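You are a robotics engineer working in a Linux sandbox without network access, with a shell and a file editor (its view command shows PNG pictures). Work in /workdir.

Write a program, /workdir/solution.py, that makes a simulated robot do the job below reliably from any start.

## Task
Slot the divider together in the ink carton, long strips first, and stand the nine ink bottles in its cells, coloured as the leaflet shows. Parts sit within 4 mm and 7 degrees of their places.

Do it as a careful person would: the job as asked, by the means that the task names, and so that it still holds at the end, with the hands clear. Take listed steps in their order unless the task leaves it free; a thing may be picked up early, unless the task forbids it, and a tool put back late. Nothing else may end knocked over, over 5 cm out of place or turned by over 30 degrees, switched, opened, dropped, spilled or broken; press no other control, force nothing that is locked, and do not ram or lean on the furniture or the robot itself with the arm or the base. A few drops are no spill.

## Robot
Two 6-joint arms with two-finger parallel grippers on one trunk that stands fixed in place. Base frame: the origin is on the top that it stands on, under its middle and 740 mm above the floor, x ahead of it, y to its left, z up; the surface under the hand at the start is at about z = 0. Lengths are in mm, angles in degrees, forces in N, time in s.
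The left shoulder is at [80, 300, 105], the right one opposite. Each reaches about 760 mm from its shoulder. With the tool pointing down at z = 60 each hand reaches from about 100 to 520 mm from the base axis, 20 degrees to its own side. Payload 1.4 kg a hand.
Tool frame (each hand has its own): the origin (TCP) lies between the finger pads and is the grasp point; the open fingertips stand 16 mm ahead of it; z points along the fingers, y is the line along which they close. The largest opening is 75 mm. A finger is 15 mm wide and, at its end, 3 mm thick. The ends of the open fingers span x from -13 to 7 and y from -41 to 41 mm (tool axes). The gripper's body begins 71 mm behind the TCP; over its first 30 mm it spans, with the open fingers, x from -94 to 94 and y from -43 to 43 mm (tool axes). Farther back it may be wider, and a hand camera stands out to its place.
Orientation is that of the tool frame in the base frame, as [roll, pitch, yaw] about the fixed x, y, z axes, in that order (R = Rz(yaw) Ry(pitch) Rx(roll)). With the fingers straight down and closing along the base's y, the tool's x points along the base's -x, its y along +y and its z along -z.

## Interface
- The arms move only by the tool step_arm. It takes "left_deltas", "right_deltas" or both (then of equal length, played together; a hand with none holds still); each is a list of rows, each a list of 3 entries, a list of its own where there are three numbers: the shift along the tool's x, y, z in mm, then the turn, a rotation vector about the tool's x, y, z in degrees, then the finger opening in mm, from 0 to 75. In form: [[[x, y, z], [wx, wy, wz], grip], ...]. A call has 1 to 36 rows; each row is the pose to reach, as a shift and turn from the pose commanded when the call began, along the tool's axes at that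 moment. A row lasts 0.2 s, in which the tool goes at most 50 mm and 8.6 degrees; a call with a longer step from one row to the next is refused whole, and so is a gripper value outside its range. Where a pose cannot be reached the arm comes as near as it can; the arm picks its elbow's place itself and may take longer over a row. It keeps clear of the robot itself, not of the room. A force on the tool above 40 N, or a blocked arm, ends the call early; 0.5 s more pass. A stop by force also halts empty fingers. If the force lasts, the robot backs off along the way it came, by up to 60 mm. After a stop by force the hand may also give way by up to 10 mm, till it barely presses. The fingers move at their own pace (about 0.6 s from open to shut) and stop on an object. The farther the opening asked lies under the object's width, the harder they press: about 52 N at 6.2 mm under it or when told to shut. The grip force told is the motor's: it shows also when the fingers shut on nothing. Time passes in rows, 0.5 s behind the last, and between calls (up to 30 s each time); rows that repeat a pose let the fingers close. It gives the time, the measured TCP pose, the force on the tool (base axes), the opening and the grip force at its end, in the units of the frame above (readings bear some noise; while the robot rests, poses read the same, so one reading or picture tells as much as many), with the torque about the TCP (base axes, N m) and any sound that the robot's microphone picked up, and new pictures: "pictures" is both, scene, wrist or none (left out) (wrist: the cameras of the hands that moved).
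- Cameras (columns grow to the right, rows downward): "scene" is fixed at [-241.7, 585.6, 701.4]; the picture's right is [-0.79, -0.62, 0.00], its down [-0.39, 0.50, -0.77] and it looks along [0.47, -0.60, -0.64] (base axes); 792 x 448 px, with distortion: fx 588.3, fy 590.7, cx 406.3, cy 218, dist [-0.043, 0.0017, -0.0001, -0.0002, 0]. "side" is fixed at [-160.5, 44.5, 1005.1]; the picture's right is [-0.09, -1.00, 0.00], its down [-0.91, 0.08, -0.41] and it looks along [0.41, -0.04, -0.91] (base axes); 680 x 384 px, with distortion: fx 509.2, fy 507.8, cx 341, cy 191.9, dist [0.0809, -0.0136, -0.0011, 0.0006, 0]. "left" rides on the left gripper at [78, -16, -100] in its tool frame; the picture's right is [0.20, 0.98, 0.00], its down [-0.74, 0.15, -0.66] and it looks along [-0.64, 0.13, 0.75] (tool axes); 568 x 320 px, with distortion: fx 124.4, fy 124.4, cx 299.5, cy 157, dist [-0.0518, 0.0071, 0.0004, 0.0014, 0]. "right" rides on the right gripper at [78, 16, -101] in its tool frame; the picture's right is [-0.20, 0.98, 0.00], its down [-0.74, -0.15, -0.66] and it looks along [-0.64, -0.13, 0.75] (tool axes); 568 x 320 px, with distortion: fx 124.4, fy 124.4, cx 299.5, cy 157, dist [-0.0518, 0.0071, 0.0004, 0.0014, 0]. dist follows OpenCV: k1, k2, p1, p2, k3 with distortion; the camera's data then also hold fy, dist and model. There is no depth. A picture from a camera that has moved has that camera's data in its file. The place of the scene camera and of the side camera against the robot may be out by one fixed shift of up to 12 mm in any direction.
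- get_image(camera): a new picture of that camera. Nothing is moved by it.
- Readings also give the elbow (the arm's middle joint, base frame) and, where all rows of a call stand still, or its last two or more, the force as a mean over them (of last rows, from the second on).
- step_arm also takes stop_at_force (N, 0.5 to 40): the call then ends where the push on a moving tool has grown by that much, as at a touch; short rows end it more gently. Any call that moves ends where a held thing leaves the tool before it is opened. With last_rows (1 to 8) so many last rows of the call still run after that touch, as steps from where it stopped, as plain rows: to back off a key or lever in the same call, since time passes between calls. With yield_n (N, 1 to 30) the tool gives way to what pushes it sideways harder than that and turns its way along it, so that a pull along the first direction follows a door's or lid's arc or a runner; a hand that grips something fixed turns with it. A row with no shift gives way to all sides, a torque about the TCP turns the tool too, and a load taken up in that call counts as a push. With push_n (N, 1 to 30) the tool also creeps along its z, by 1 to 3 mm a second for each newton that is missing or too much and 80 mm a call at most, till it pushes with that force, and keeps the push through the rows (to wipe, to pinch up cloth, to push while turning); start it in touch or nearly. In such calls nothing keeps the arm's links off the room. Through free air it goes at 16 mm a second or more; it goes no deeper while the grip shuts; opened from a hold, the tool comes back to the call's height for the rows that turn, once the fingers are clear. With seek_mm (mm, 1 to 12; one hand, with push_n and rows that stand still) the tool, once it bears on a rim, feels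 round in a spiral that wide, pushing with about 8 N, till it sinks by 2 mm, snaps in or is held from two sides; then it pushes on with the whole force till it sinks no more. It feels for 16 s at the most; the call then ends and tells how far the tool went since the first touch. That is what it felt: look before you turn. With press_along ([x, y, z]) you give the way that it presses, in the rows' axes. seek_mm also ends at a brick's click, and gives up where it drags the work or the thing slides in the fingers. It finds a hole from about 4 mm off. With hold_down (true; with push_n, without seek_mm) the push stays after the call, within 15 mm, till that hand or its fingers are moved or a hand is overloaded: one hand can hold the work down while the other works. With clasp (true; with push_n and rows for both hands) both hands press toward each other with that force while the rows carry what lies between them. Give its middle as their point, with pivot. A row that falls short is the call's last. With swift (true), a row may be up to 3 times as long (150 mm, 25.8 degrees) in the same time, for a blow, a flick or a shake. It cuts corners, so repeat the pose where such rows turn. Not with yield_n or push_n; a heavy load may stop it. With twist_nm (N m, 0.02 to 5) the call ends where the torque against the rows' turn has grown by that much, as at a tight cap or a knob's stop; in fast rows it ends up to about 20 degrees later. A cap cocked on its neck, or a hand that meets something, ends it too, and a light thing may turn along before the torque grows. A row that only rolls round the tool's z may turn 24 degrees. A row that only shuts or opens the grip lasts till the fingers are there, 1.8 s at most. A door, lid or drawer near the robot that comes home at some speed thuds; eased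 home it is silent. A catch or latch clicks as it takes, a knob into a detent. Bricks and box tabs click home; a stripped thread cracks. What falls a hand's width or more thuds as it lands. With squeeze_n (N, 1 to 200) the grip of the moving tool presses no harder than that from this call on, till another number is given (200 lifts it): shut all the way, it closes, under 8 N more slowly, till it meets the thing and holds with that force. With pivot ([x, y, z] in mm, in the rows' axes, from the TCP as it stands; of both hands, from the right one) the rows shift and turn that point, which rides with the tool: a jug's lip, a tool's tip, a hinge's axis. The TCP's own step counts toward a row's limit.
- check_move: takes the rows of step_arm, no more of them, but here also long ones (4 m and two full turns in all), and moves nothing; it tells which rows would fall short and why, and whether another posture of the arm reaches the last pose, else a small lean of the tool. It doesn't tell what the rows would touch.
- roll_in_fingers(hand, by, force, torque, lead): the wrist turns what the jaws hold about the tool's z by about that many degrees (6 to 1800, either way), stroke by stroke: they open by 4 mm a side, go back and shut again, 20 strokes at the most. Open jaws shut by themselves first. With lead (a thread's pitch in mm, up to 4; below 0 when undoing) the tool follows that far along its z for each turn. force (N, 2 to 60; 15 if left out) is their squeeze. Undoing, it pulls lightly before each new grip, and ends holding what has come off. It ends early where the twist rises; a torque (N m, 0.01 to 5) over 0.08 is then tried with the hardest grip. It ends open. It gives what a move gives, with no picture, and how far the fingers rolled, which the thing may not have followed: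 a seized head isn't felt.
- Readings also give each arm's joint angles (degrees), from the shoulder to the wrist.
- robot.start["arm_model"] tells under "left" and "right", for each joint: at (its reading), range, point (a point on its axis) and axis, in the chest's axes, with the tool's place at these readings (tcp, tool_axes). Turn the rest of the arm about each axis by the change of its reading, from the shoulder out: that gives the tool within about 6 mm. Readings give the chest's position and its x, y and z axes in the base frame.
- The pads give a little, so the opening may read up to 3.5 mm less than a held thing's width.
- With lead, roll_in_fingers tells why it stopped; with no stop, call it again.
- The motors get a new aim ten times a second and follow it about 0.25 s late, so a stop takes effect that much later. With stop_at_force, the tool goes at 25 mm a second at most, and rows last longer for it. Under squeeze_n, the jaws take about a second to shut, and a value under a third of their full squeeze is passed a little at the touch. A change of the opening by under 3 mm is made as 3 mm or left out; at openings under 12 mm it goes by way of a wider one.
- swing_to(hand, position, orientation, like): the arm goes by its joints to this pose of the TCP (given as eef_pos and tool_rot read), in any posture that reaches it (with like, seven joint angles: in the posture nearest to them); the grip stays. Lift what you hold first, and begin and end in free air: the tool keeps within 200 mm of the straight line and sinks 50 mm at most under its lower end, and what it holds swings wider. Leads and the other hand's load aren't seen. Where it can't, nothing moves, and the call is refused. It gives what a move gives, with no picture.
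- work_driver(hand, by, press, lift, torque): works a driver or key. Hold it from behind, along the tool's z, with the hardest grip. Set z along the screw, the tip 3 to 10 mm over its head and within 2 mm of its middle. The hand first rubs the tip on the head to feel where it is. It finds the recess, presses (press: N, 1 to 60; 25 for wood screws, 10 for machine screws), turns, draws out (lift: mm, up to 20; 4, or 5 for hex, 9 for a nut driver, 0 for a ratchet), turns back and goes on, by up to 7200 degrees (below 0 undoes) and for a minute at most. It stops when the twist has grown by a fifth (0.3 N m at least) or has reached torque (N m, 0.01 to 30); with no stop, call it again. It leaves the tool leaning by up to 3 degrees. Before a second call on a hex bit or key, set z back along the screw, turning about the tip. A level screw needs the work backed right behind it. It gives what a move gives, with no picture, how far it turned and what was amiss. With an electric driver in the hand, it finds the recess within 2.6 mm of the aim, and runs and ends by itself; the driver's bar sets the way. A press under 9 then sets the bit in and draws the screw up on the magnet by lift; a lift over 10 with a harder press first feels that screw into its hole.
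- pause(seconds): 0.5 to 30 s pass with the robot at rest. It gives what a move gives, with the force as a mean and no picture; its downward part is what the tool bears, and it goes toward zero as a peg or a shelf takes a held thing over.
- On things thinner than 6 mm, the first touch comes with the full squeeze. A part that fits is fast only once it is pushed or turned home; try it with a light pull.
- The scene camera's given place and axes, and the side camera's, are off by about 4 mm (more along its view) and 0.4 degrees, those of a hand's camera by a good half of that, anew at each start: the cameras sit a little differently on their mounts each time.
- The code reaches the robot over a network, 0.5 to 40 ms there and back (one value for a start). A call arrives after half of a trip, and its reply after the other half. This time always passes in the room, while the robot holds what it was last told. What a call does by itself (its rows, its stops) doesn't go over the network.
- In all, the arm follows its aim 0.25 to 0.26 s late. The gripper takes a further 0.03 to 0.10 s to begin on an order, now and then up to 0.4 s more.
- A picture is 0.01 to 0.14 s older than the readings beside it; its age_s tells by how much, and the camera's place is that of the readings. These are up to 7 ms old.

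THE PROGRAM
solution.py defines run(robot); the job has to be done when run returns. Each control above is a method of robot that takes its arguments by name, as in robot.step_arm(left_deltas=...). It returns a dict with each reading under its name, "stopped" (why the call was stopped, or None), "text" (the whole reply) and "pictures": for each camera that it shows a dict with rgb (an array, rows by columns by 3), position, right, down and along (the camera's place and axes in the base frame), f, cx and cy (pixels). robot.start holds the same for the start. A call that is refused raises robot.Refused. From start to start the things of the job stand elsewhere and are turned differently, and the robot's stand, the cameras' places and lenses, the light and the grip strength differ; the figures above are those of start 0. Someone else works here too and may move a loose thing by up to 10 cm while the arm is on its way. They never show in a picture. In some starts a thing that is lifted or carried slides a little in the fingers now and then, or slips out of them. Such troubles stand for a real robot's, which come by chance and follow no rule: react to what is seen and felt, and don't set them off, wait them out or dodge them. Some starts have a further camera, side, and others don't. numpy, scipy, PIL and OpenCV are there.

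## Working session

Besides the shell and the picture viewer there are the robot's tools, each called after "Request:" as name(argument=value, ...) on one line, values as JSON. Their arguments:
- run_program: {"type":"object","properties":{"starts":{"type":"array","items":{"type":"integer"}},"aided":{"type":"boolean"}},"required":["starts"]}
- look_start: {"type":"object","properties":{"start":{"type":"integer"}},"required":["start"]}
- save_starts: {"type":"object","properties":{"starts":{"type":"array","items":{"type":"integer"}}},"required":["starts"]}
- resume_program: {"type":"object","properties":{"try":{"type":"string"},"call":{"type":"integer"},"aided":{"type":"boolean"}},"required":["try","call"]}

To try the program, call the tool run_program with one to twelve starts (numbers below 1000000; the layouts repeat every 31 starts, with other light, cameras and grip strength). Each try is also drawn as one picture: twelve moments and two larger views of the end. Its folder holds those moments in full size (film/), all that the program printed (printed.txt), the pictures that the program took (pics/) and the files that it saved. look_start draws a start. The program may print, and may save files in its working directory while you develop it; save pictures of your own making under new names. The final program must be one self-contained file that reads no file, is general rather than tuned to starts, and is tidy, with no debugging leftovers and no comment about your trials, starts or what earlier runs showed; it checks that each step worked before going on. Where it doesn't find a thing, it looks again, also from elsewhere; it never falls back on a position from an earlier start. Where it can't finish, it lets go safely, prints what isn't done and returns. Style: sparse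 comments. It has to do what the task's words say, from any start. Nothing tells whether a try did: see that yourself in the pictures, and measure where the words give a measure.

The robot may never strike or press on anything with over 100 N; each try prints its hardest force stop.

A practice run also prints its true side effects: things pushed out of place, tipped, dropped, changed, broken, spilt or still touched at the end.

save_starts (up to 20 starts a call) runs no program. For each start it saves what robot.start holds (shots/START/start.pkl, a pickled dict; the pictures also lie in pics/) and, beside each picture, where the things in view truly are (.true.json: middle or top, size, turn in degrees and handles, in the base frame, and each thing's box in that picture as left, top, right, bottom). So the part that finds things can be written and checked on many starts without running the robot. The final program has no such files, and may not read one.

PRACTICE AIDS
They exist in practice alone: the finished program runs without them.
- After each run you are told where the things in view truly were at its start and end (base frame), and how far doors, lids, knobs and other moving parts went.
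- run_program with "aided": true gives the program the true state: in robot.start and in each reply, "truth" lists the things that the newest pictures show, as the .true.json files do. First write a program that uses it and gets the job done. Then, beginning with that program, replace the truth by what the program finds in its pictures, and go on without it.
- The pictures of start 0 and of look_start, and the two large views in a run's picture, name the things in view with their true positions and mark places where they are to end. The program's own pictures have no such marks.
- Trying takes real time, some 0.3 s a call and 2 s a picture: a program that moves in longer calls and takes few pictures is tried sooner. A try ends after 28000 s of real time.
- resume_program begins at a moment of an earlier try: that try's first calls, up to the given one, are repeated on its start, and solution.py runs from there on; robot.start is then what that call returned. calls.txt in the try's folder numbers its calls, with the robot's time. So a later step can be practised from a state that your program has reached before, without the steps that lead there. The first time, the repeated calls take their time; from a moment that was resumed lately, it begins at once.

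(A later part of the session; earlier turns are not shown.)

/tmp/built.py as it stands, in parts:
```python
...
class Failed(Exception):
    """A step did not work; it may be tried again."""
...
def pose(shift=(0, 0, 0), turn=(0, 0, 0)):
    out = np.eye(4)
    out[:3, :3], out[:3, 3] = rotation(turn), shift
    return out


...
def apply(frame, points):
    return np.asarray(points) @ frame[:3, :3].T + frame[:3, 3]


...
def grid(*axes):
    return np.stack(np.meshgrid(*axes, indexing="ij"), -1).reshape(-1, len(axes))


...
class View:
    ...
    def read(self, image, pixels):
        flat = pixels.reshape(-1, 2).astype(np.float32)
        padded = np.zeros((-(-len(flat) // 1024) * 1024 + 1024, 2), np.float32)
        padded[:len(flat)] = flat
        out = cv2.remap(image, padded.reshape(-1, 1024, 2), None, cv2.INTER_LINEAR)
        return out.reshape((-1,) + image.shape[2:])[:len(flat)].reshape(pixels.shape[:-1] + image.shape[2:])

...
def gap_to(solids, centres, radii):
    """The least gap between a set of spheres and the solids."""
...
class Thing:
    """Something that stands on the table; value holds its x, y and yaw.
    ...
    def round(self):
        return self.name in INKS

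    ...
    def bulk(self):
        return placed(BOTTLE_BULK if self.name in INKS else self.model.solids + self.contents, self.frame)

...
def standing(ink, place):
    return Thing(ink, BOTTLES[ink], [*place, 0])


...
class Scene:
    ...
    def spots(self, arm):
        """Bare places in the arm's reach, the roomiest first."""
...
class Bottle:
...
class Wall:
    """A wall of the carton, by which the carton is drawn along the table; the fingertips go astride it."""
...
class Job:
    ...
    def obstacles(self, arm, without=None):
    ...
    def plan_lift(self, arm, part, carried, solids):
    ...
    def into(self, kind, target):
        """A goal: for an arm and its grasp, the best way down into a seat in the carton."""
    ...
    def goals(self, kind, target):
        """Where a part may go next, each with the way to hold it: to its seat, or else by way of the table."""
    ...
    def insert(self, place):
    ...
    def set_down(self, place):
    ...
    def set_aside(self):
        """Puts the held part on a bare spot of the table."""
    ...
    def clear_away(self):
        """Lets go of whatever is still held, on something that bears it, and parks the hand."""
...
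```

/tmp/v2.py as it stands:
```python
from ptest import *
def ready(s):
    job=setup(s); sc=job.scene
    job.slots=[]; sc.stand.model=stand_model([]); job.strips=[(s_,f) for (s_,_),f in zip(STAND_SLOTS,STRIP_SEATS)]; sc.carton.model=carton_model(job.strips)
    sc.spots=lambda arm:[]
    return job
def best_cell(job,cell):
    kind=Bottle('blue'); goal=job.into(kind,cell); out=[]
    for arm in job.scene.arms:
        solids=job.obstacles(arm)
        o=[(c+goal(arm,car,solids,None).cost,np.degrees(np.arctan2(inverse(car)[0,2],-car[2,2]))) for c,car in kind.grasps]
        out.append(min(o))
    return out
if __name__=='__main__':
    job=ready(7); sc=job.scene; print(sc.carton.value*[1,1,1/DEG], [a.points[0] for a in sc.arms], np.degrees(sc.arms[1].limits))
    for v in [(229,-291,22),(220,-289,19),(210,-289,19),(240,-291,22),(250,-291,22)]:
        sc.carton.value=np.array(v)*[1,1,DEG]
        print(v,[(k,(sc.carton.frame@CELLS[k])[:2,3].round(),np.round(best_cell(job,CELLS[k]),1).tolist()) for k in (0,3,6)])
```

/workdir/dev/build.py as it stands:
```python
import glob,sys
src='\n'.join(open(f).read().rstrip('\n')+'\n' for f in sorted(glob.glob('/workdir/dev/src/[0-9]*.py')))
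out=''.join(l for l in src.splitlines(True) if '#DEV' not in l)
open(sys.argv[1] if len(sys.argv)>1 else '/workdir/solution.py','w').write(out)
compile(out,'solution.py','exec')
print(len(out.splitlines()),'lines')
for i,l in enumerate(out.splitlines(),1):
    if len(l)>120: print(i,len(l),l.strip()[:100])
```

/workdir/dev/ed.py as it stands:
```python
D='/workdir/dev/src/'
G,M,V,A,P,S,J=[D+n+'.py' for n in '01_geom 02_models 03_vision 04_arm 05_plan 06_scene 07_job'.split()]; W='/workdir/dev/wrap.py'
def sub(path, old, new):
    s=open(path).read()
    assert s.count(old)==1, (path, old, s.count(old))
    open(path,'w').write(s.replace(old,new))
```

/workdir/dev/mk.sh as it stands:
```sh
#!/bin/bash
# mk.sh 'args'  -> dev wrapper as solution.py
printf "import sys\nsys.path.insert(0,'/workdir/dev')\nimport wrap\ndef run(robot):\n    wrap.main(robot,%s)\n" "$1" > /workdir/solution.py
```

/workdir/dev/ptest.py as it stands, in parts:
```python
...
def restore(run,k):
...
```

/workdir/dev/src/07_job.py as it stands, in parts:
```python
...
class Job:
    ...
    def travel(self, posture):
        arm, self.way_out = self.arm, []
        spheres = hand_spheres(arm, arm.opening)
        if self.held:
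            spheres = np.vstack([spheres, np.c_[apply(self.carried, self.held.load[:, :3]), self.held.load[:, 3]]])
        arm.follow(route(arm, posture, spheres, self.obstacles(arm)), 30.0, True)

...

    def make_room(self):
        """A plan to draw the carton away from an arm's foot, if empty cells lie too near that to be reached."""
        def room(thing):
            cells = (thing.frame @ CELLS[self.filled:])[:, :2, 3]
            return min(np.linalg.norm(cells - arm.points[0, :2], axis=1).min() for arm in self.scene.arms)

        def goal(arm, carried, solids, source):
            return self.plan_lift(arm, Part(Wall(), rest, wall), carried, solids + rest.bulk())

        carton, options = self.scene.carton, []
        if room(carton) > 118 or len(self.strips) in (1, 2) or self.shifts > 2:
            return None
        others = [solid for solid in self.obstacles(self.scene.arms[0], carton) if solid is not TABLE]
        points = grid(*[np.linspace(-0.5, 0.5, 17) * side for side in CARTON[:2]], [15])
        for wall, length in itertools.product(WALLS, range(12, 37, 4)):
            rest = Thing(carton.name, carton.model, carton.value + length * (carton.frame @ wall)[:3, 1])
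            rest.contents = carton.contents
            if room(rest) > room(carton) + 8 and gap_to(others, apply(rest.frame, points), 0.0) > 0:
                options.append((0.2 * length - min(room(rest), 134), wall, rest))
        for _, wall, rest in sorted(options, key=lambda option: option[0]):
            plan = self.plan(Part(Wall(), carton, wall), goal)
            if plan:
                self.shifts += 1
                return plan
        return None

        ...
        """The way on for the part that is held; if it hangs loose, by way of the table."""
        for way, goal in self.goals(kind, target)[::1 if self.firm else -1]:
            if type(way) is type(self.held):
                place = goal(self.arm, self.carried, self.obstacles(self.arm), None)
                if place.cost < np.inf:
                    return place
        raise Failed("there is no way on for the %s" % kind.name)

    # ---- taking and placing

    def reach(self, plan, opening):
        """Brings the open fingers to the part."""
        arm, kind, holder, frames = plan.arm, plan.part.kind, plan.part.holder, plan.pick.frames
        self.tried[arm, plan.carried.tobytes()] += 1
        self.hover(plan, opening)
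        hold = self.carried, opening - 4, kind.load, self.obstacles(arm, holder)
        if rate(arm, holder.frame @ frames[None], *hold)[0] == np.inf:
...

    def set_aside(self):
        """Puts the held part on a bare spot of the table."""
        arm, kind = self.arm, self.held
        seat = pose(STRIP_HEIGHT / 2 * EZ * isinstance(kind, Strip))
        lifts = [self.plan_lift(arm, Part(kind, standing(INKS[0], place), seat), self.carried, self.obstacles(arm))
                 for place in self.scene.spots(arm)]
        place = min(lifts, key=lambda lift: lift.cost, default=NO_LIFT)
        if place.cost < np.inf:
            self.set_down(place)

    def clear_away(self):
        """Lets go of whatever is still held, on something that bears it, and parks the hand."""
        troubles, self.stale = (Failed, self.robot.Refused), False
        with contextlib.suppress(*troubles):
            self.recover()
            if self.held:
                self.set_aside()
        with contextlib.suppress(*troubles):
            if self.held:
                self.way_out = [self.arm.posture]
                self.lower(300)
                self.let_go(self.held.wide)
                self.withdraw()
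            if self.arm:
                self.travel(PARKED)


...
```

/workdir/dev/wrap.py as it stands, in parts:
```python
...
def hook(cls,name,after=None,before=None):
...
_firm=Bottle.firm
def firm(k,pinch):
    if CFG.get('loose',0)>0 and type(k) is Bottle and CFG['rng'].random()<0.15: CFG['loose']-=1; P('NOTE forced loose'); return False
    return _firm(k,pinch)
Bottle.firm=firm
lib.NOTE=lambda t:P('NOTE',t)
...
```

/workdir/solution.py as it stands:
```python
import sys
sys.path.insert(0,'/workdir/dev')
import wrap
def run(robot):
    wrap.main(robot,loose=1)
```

```bash
cd /workdir/runs; for s in 254 255 268 266 317; do echo == $s; grep -E "NOTE|STOPPED" 034_start$s/trace.txt | cut -c1-130; done; echo ==== 286; grep -E "PLAN|NOTE|SURVEY|STOPPED|lowered" 034_start286/trace.txt | cut -c1-220; grep -A32 -m1 "make room" 034_start317/trace.txt | cut -c1-170
```

```text
== 254
 399 NOTE forced loose
 607 NOTE centre 0.5 3.8 -0.0
 631 NOTE centre 1.8 2.3 0.0
== 255
 249 NOTE make room right cost 2.6 231.7 -280.0 0.3 -> 250.5 -273.4 0.3
 346 NOTE forced loose
 687 NOTE centre -3.1 3.1 0.0
 752 NOTE centre -2.1 2.3 0.0
== 268
 303 NOTE forced loose
== 266
 313 NOTE forced loose
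 347 NOTE centre -1.5 -2.0 0.0
 668 NOTE centre 2.1 -2.6 0.0
== 317
 247 NOTE make room right cost 2.5 236.9 -290.8 0.4 -> 255.5 -283.4 0.4
 372 NOTE forced loose
 544 NOTE centre -1.8 2.3 0.0
 683 NOTE centre -0.1 3.1 0.0
 751 NOTE centre -3.2 2.0 -0.0
 783 NOTE centre -3.1 3.5 -0.0
 810 NOTE centre -2.3 0.9 -0.0
 878 NOTE centre -2.2 0.7 0.0
 897 NOTE centre -2.1 0.9 0.0
==== 286
 122 SURVEY [ 247.23 -289.18   23.2 ] [275.76 -63.09 -64.17] [ 508.48 -287.36] [('bgrgygrgb', 1.0)] r2(376,-452)0.91 g2(392,-316)0.87 g2(309,-456)0.92 g2(483,-399)0.87 b2(447,-231)0.92 y2(527,-566)0.88 r2(314,-674)0.87 b
 125 PLAN long  call 36 right cost 1.5 tilt 0 x -4 pick 180 place 0 way [-1. -0. -0.] angle 6 Thing [275.8 -63.1  -1.1]
 175 PLAN long  call 65 right cost 1.8 tilt 0 x 20 pick 180 place 0 way [1. 0. 0.] angle 6 Thing [276.8 -62.1  -1.1]
 227 PLAN short  call 94 right cost 3.5 tilt 0 x -4 pick 180 place -90 way [ 0.  1. -0.] angle 7 Thing [275.8 -61.1  -1.1]
 277 PLAN short  call 126 right cost 3.2 tilt 20 x -2 pick 180 place -90 way [-0. -1.  0.] angle 7 Thing [276.  -60.4  -1.1]
 350 PLAN blue  call 156 right cost 0.6 tilt 22 x -2 pick 15 place 75 ASIDE [130.  20.   0.] Thing [ 448.8 -230.8    0. ]
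 370 NOTE forced loose
 383     lowered to 126.8 18.2 2.6
 392 PLAN blue  call 183 left cost 6.6 tilt 50 x -5 pick -60 place -120 way [0. 1. 0.] angle 9 Thing [128.4  14.9  -0. ]
 412 NOTE no clear way for the left arm
 447 NOTE there is no way on for the blue bottle
 505 NOTE there is no way on for the blue bottle
 562 NOTE there is no way on for the blue bottle
 617 NOTE there is no way on for the blue bottle
 655     lowered to 395.4 408.3 -6.5
 247 NOTE make room right cost 2.5 236.9 -290.8 0.4 -> 255.5 -283.4 0.4
 249       go#114 rows 7 err 0.2 -1.1 -2.2 | -0.1 0.3 0.2 -0.3 0.1 -0.3 F -4.7 -0.6 -3.2
 249   pic 45 carton out 2.1 sup 0.98 n 239 surp 4 at 236.4 -290.2 22.0 | rel l(-0.0 -23.4 25.0)0 s(-27.5 0.4 25.0)0 l(-0.3 22.5 25.0)0
 251       go#116 rows 7 err -0.2 -0.4 -0.2 | -0.1 0.2 -0.2 0.3 0.1 0.5 F -0.3 -1.7 2.2
 252   pic 46 carton out 1.2 sup 0.98 n 181 surp 2 at 237.1 -290.6 22.3 | rel l(-0.0 -23.4 25.0)0 s(-27.5 0.4 25.0)0 l(-0.3 22.5 25.0)0
 252     steer 0.4 0.0 -1.1 0.0 -0.5 0.1 -0.8
 253       go#118 rows 5 err -0.9 -0.6 -0.5 | -0.1 -0.2 0.3 -0.1 0.1 0.0 F 1.1 -0.7 2.7
 253   pic 47 carton out 0.3 sup 0.96 n 167 surp 0 at 236.7 -290.6 22.2 | rel l(-0.0 -23.4 25.0)0 s(-27.5 0.4 25.0)0 l(-0.3 22.5 25.0)0
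 253     steer 0.8 0.4 -0.8 -0.6 -0.1 -0.0 -0.1
 256       go#120 rows 9 err -1.2 -0.7 0.4 | -0.1 -0.1 0.0 0.3 0.1 0.3 F -5.8 -1.0 -0.7
 257       go#121 rows 6 err 0.7 0.2 1.1 | 0.0 -0.1 -0.2 0.1 0.0 0.0 F 0.0 -0.4 -3.2
 258       go#122 rows 7 err 0.4 0.8 0.9 | 0.0 -0.2 0.1 -0.3 -0.2 -0.3 F -0.3 2.3 -2.9
 259   pic 48 carton out 2.0 sup 0.99 n 249 surp 0 at 255.4 -281.3 21.7 | rel l(-0.6 -22.1 25.0)0 s(-27.5 0.4 25.0)0 l(-0.9 23.8 25.0)0
 263 PLAN short  call 123 right cost 3.1 tilt 20 x -2 pick 180 place -90 way [-0. -1.  0.] angle 7 Thing [276.8 -60.1  -1.1]
 269       go#125 rows 33 err -0.1 1.1 -1.3 | 0.1 0.3 -0.0 -0.2 -0.1 0.5 F -5.7 -5.8 -2.6
 270   pic 49 stand out 4.1 sup 0.94 n 156 surp 6 at 277.3 -60.5 -63.8 | rel -0.5 65.1 113.5 2.4 -5.9 177.9
 271       go#127 rows 6 err 0.3 -0.1 0.2 | 0.0 -0.1 0.0 0.0 0.1 -0.6 F 0.2 0.2 1.9
 272   pic 50 stand out 0.9 sup 0.92 n 142 surp 2 at 277.1 -60.0 -64.3 | rel 0.0 66.3 55.1 0.2 0.4 -178.8
 272     steer 0.6 -0.0 -0.3 0.1 -0.3 0.1 1.2
 272       go#129 rows 5 err -0.7 0.9 0.1 | 0.1 0.1 -0.1 0.2 -0.1 -0.2 F 0.2 -1.2 3.4
 273   pic 51 stand out 0.2 sup 0.92 n 131 surp 0 at 277.3 -60.0 -64.2 | rel -1.1 65.7 33.3 -0.0 0.0 -179.7
 273     steer 0.7 1.1 0.3 0.3 -0.0 -0.0 0.3
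 275     grip (0.0,) 3.4
 276   pic 52 held 1.00 0.0 0.0 -0.0 0.0 0.0 -0.0 w 3.4 
 277       go#134 rows 6 err 0.5 0.9 -1.1 | 0.0 0.3 -0.2 -0.1 -0.1 0.0 F 0.4 -0.7 -3.2
 279       go#135 rows 7 err -0.0 1.0 0.8 | 0.0 -0.0 -0.1 -0.1 -0.2 0.3 F -1.0 0.5 -3.5
 285       go#137 rows 34 err -1.6 1.6 0.9 | 0.4 -0.1 -0.1 0.4 -0.1 -0.3 F 3.6 2.1 2.5
 285   pic 53 held 0.96 0.0 0.0 -0.0 -0.0 0.0 -0.0 w 3.4 
 286   pic 53 carton out 1.7 sup 1.00 n 224 surp 1 at 257.7 -281.4 21.7 | rel 25.3 3.3 116.8 3.1 -4.4 -88.7 | true-est 0.5 0.2 1.2 tilt 5
 289       go#139 rows 6 err 0.1 -0.4 -1.1 | 0.0 0.3 -0.0 0.1 0.2 0.5 F -0.5 3.0 2.4
 290   pic 54 held 0.95 0.0 0.0 -0.0 0.0 -0.0 -0.0 w 3.4 
 290   pic 54 carton out 1.8 sup 0.99 n 211 surp 3 at 256.7 -280.0 21.9 | rel 26.3 -1.7 83.1 5.1 5.4 -90.7 | true-est 0.3 1.7 0.9 tilt 7
 291       go#141 rows 1 err -0.5 -0.3 -0.3 | -0.2 -0.3 0.3 -0.3 -0.3 -0.5 F 1.0 -1.4 0.2
```

View /workdir/runs/034_start286/film.png

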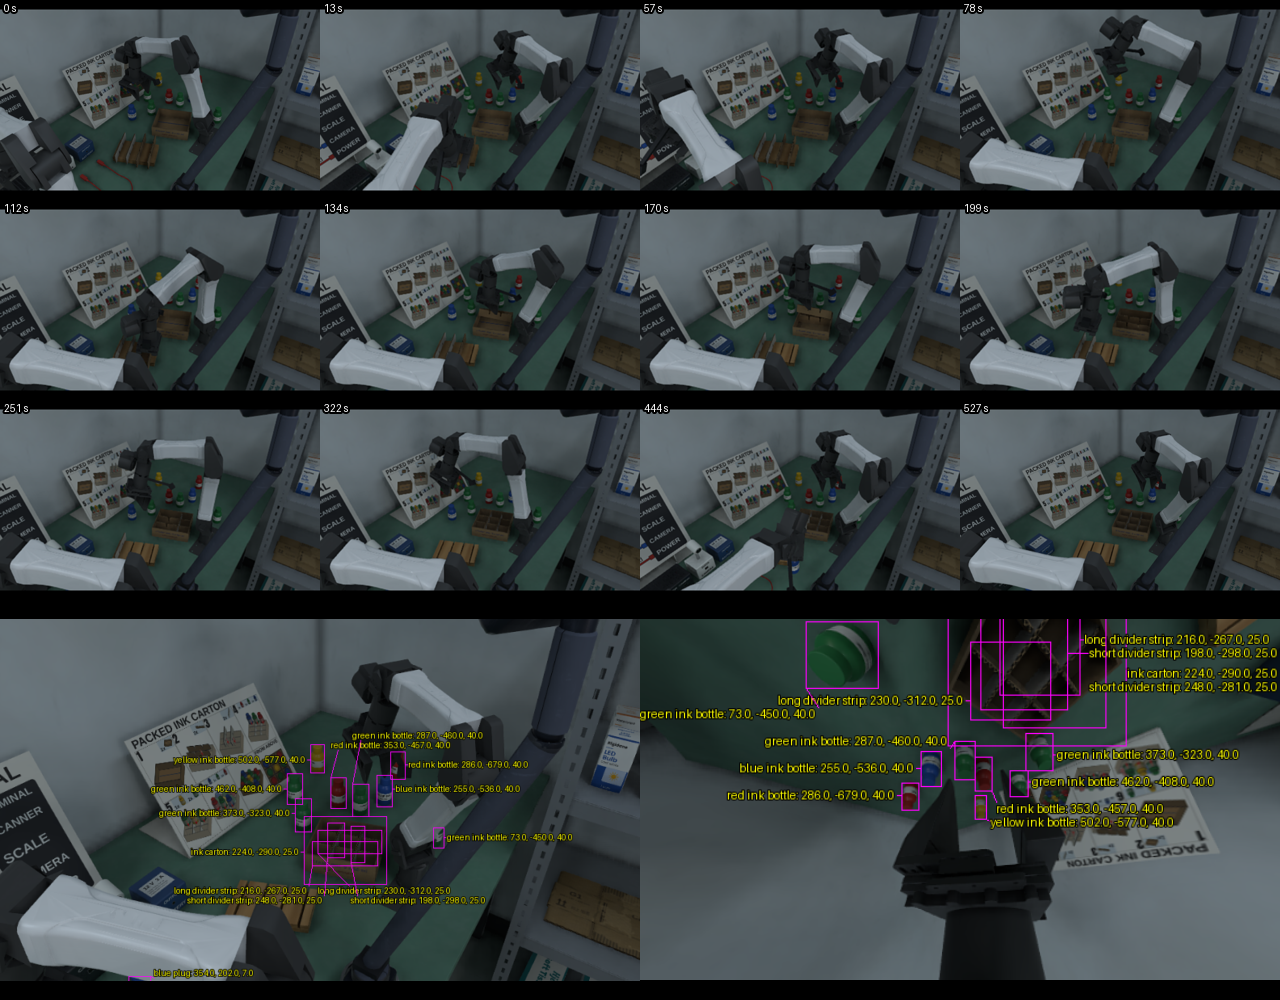

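```bash
cd /workdir/dev; cat > /tmp/ed2.py <<'E'
from ed import *
s=open(J).read()
a=s.index('    def make_room(self):'); b=s.index('    # ---- taking and placing')
s=s[:a]+'''    def cramped(self):
        """Whether an empty cell lies so near an arm's foot that the hand can hardly get to it."""
        room, arm, cell = self.room(self.scene.carton)
        kind = Bottle(INKS[0])
        costs = (cost + self.into(kind, cell)(arm, carried, [TABLE], None).cost for cost, carried in kind.grasps)
        return room < 160 and all(cost > 3.5 for cost in costs)

    def room(self, carton):
        """The least distance between an arm's foot and an empty cell, with that arm and that cell."""
        return min(((np.linalg.norm((carton.frame @ cell)[:2, 3] - arm.points[0, :2]), arm, cell)
                    for arm in self.scene.arms for cell in CELLS[self.filled:]), key=lambda option: option[0])

    def make_room(self):
        """A plan to draw the carton away from an arm's foot; None if there is no need or no way."""
        def goal(arm, carried, solids, source):
            return self.plan_lift(arm, Part(Wall(), rest, wall), carried, solids + rest.bulk())

        carton, options = self.scene.carton, []
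        if len(self.strips) in (1, 2) or self.shifts > 2 or not self.cramped():
            return None
        others = [solid for solid in self.obstacles(self.scene.arms[0], carton) if solid is not TABLE]
        points = grid(*[np.linspace(-0.5, 0.5, 17) * side for side in CARTON[:2]], [15])
        for wall, length in itertools.product(WALLS, range(12, 37, 4)):
            rest = Thing(carton.name, carton.model, carton.value + length * (carton.frame @ wall)[:3, 1])
            rest.contents, gain = carton.contents, self.room(rest)[0] - self.room(carton)[0]
            if gain > 6 and gap_to(others, apply(rest.frame, points), 0.0) > 0:
                options.append((0.2 * length - min(gain, 22), wall, rest))
        for _, wall, rest in sorted(options, key=lambda option: option[0]):
            plan = self.plan(Part(Wall(), carton, wall), goal)
            if plan:
                self.shifts += 1
                return plan
        return None

    def to_table(self):
        """The best way to put the held part on any bare spot of the table."""
        arm, kind = self.arm, self.held
        seat = pose(STRIP_HEIGHT / 2 * EZ * isinstance(kind, Strip))
        lifts = [self.plan_lift(arm, Part(kind, standing(INKS[0], place), seat), self.carried, self.obstacles(arm))
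                 for place in self.scene.spots(arm)]
        return min(lifts, key=lambda lift: lift.cost, default=NO_LIFT)

    def replan(self, kind, target):
        """The way on for the part that is held; if it hangs loose, by way of the table."""
        for way, goal in self.goals(kind, target)[::1 if self.firm else -1]:
            if type(way) is type(self.held):
                place = goal(self.arm, self.carried, self.obstacles(self.arm), None)
                if place.cost < np.inf:
                    return place
        place = self.to_table() if isinstance(kind, Bottle) else NO_LIFT
        if place.cost < np.inf:
            return place
        raise Failed("there is no way on for the %s" % kind.name)

'''+s[b:]
a=s.index('    def set_aside(self):'); b=s.index('    def clear_away(self):')
s=s[:a]+s[b:]
open(J,'w').write(s)
sub(J,'''            if self.held:
                self.set_aside()
''','''            place = self.to_table() if self.held else NO_LIFT
            if place.cost < np.inf:
                self.set_down(place)
''')
sub(W,'''    if CFG.get('loose',0)>0 and type(k) is Bottle and CFG['rng'].random()<0.15: CFG['loose']-=1; P('NOTE forced loose'); return False
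    return _firm(k,pinch)
''','''    if CFG.get('loose',0)>0 and type(k) is Bottle and CFG['looks']==1 and CFG['rng'].random()<0.3: CFG['loose']-=1; P('NOTE forced loose'); CFG['is_loose']=True
    CFG['looks']+=1
    return _firm(k,pinch) and not CFG.get('is_loose')
hook(Job,'grip',lambda *a:CFG.update(looks=0,is_loose=False))
''')
E
PYTHONPATH=.:$PYTHONPATH python /tmp/ed2.py; cat > /tmp/v7.py <<'E'
import sys; sys.path.insert(0,'/tmp')
from v2 import *
for run,k in (('034_start286',0),('034_start286',3),('034_start286',4),('034_start255',0),('034_start255',4),('034_start317',0),('034_start317',4),('034_start268',0),('034_start268',4),('034_start266',4)):
    job=restore(run,k); sc=job.scene; t0=time.time(); job.filled=0
    p=job.make_room(); room,arm,cell=job.room(sc.carton)
    kind=Bottle('red'); c=min(cost + job.into(kind, cell)(arm, carried, [TABLE], None).cost for cost, carried in kind.grasps)
    print(run,k,sc.carton.value[:2],'room %.0f cost %.1f'%(room,c),np.degrees(arm.value).round(1),p and (p.arm.name,round(p.cost,1),p.place.holder.value[:2]-sc.carton.value[:2]),'%.1fs'%(time.time()-t0))
E
PYTHONPATH=.:$PYTHONPATH python /tmp/v7.py
```

```text
034_start286 0 [ 247.23 -289.18] room 124 cost 4.8 [ 1.8  0.  -0.4 -4.2  0.7 -2.5] ('right', np.float64(2.7), array([18.38,  7.88])) 1.3s
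034_start286 3 [ 241.3  -284.54] room 122 cost 6.1 [ 2.2 -0.7  0.3 -4.9  0.7 -2.2] ('right', np.float64(2.7), array([22.48,  8.41])) 1.4s
034_start286 4 [ 242.22 -286.14] room 123 cost 5.8 [ 2.3 -0.8  0.4 -4.7  0.6 -2.3] ('right', np.float64(2.7), array([22.54,  8.23])) 1.3s
034_start255 0 [ 245.37 -291.26] room 122 cost 4.5 [ 2.4 -0.8  0.  -3.8  1.2 -1.7] ('right', np.float64(2.6), array([18.39,  7.86])) 1.3s
034_start255 4 [ 251.2  -273.77] room 136 cost 3.2 [ 2.3 -0.2 -0.4 -4.4  1.2 -2.1] None 0.9s
034_start317 0 [ 245.86 -290.07] room 123 cost 4.6 [ 2.4 -0.8  0.1 -4.   1.  -2. ] ('right', np.float64(2.6), array([22.09,  9.39])) 1.4s
034_start317 4 [ 257.61 -282.47] room 138 cost 2.7 [ 2.2 -0.6  0.1 -4.7  0.9 -2.7] None 0.9s
034_start268 0 [204.85 169.29] room 127 cost 2.1 [ 0.7 -0.8  0.5 -1.8 -1.6 -3. ] None 0.8s
034_start268 4 [201.36 174.78] room 121 cost 2.6 [ 0.9 -1.   0.8 -2.1 -1.5 -2.8] None 0.8s
034_start266 4 [ 209.16 -159.67] room 135 cost 1.4 [-1.1  0.1  0.6  0.9 -0.7  2.4] None 0.8s
```

```bash
cd /workdir/dev; python build.py; ./mk.sh "loose=1"
```

```text
2094 lines
```

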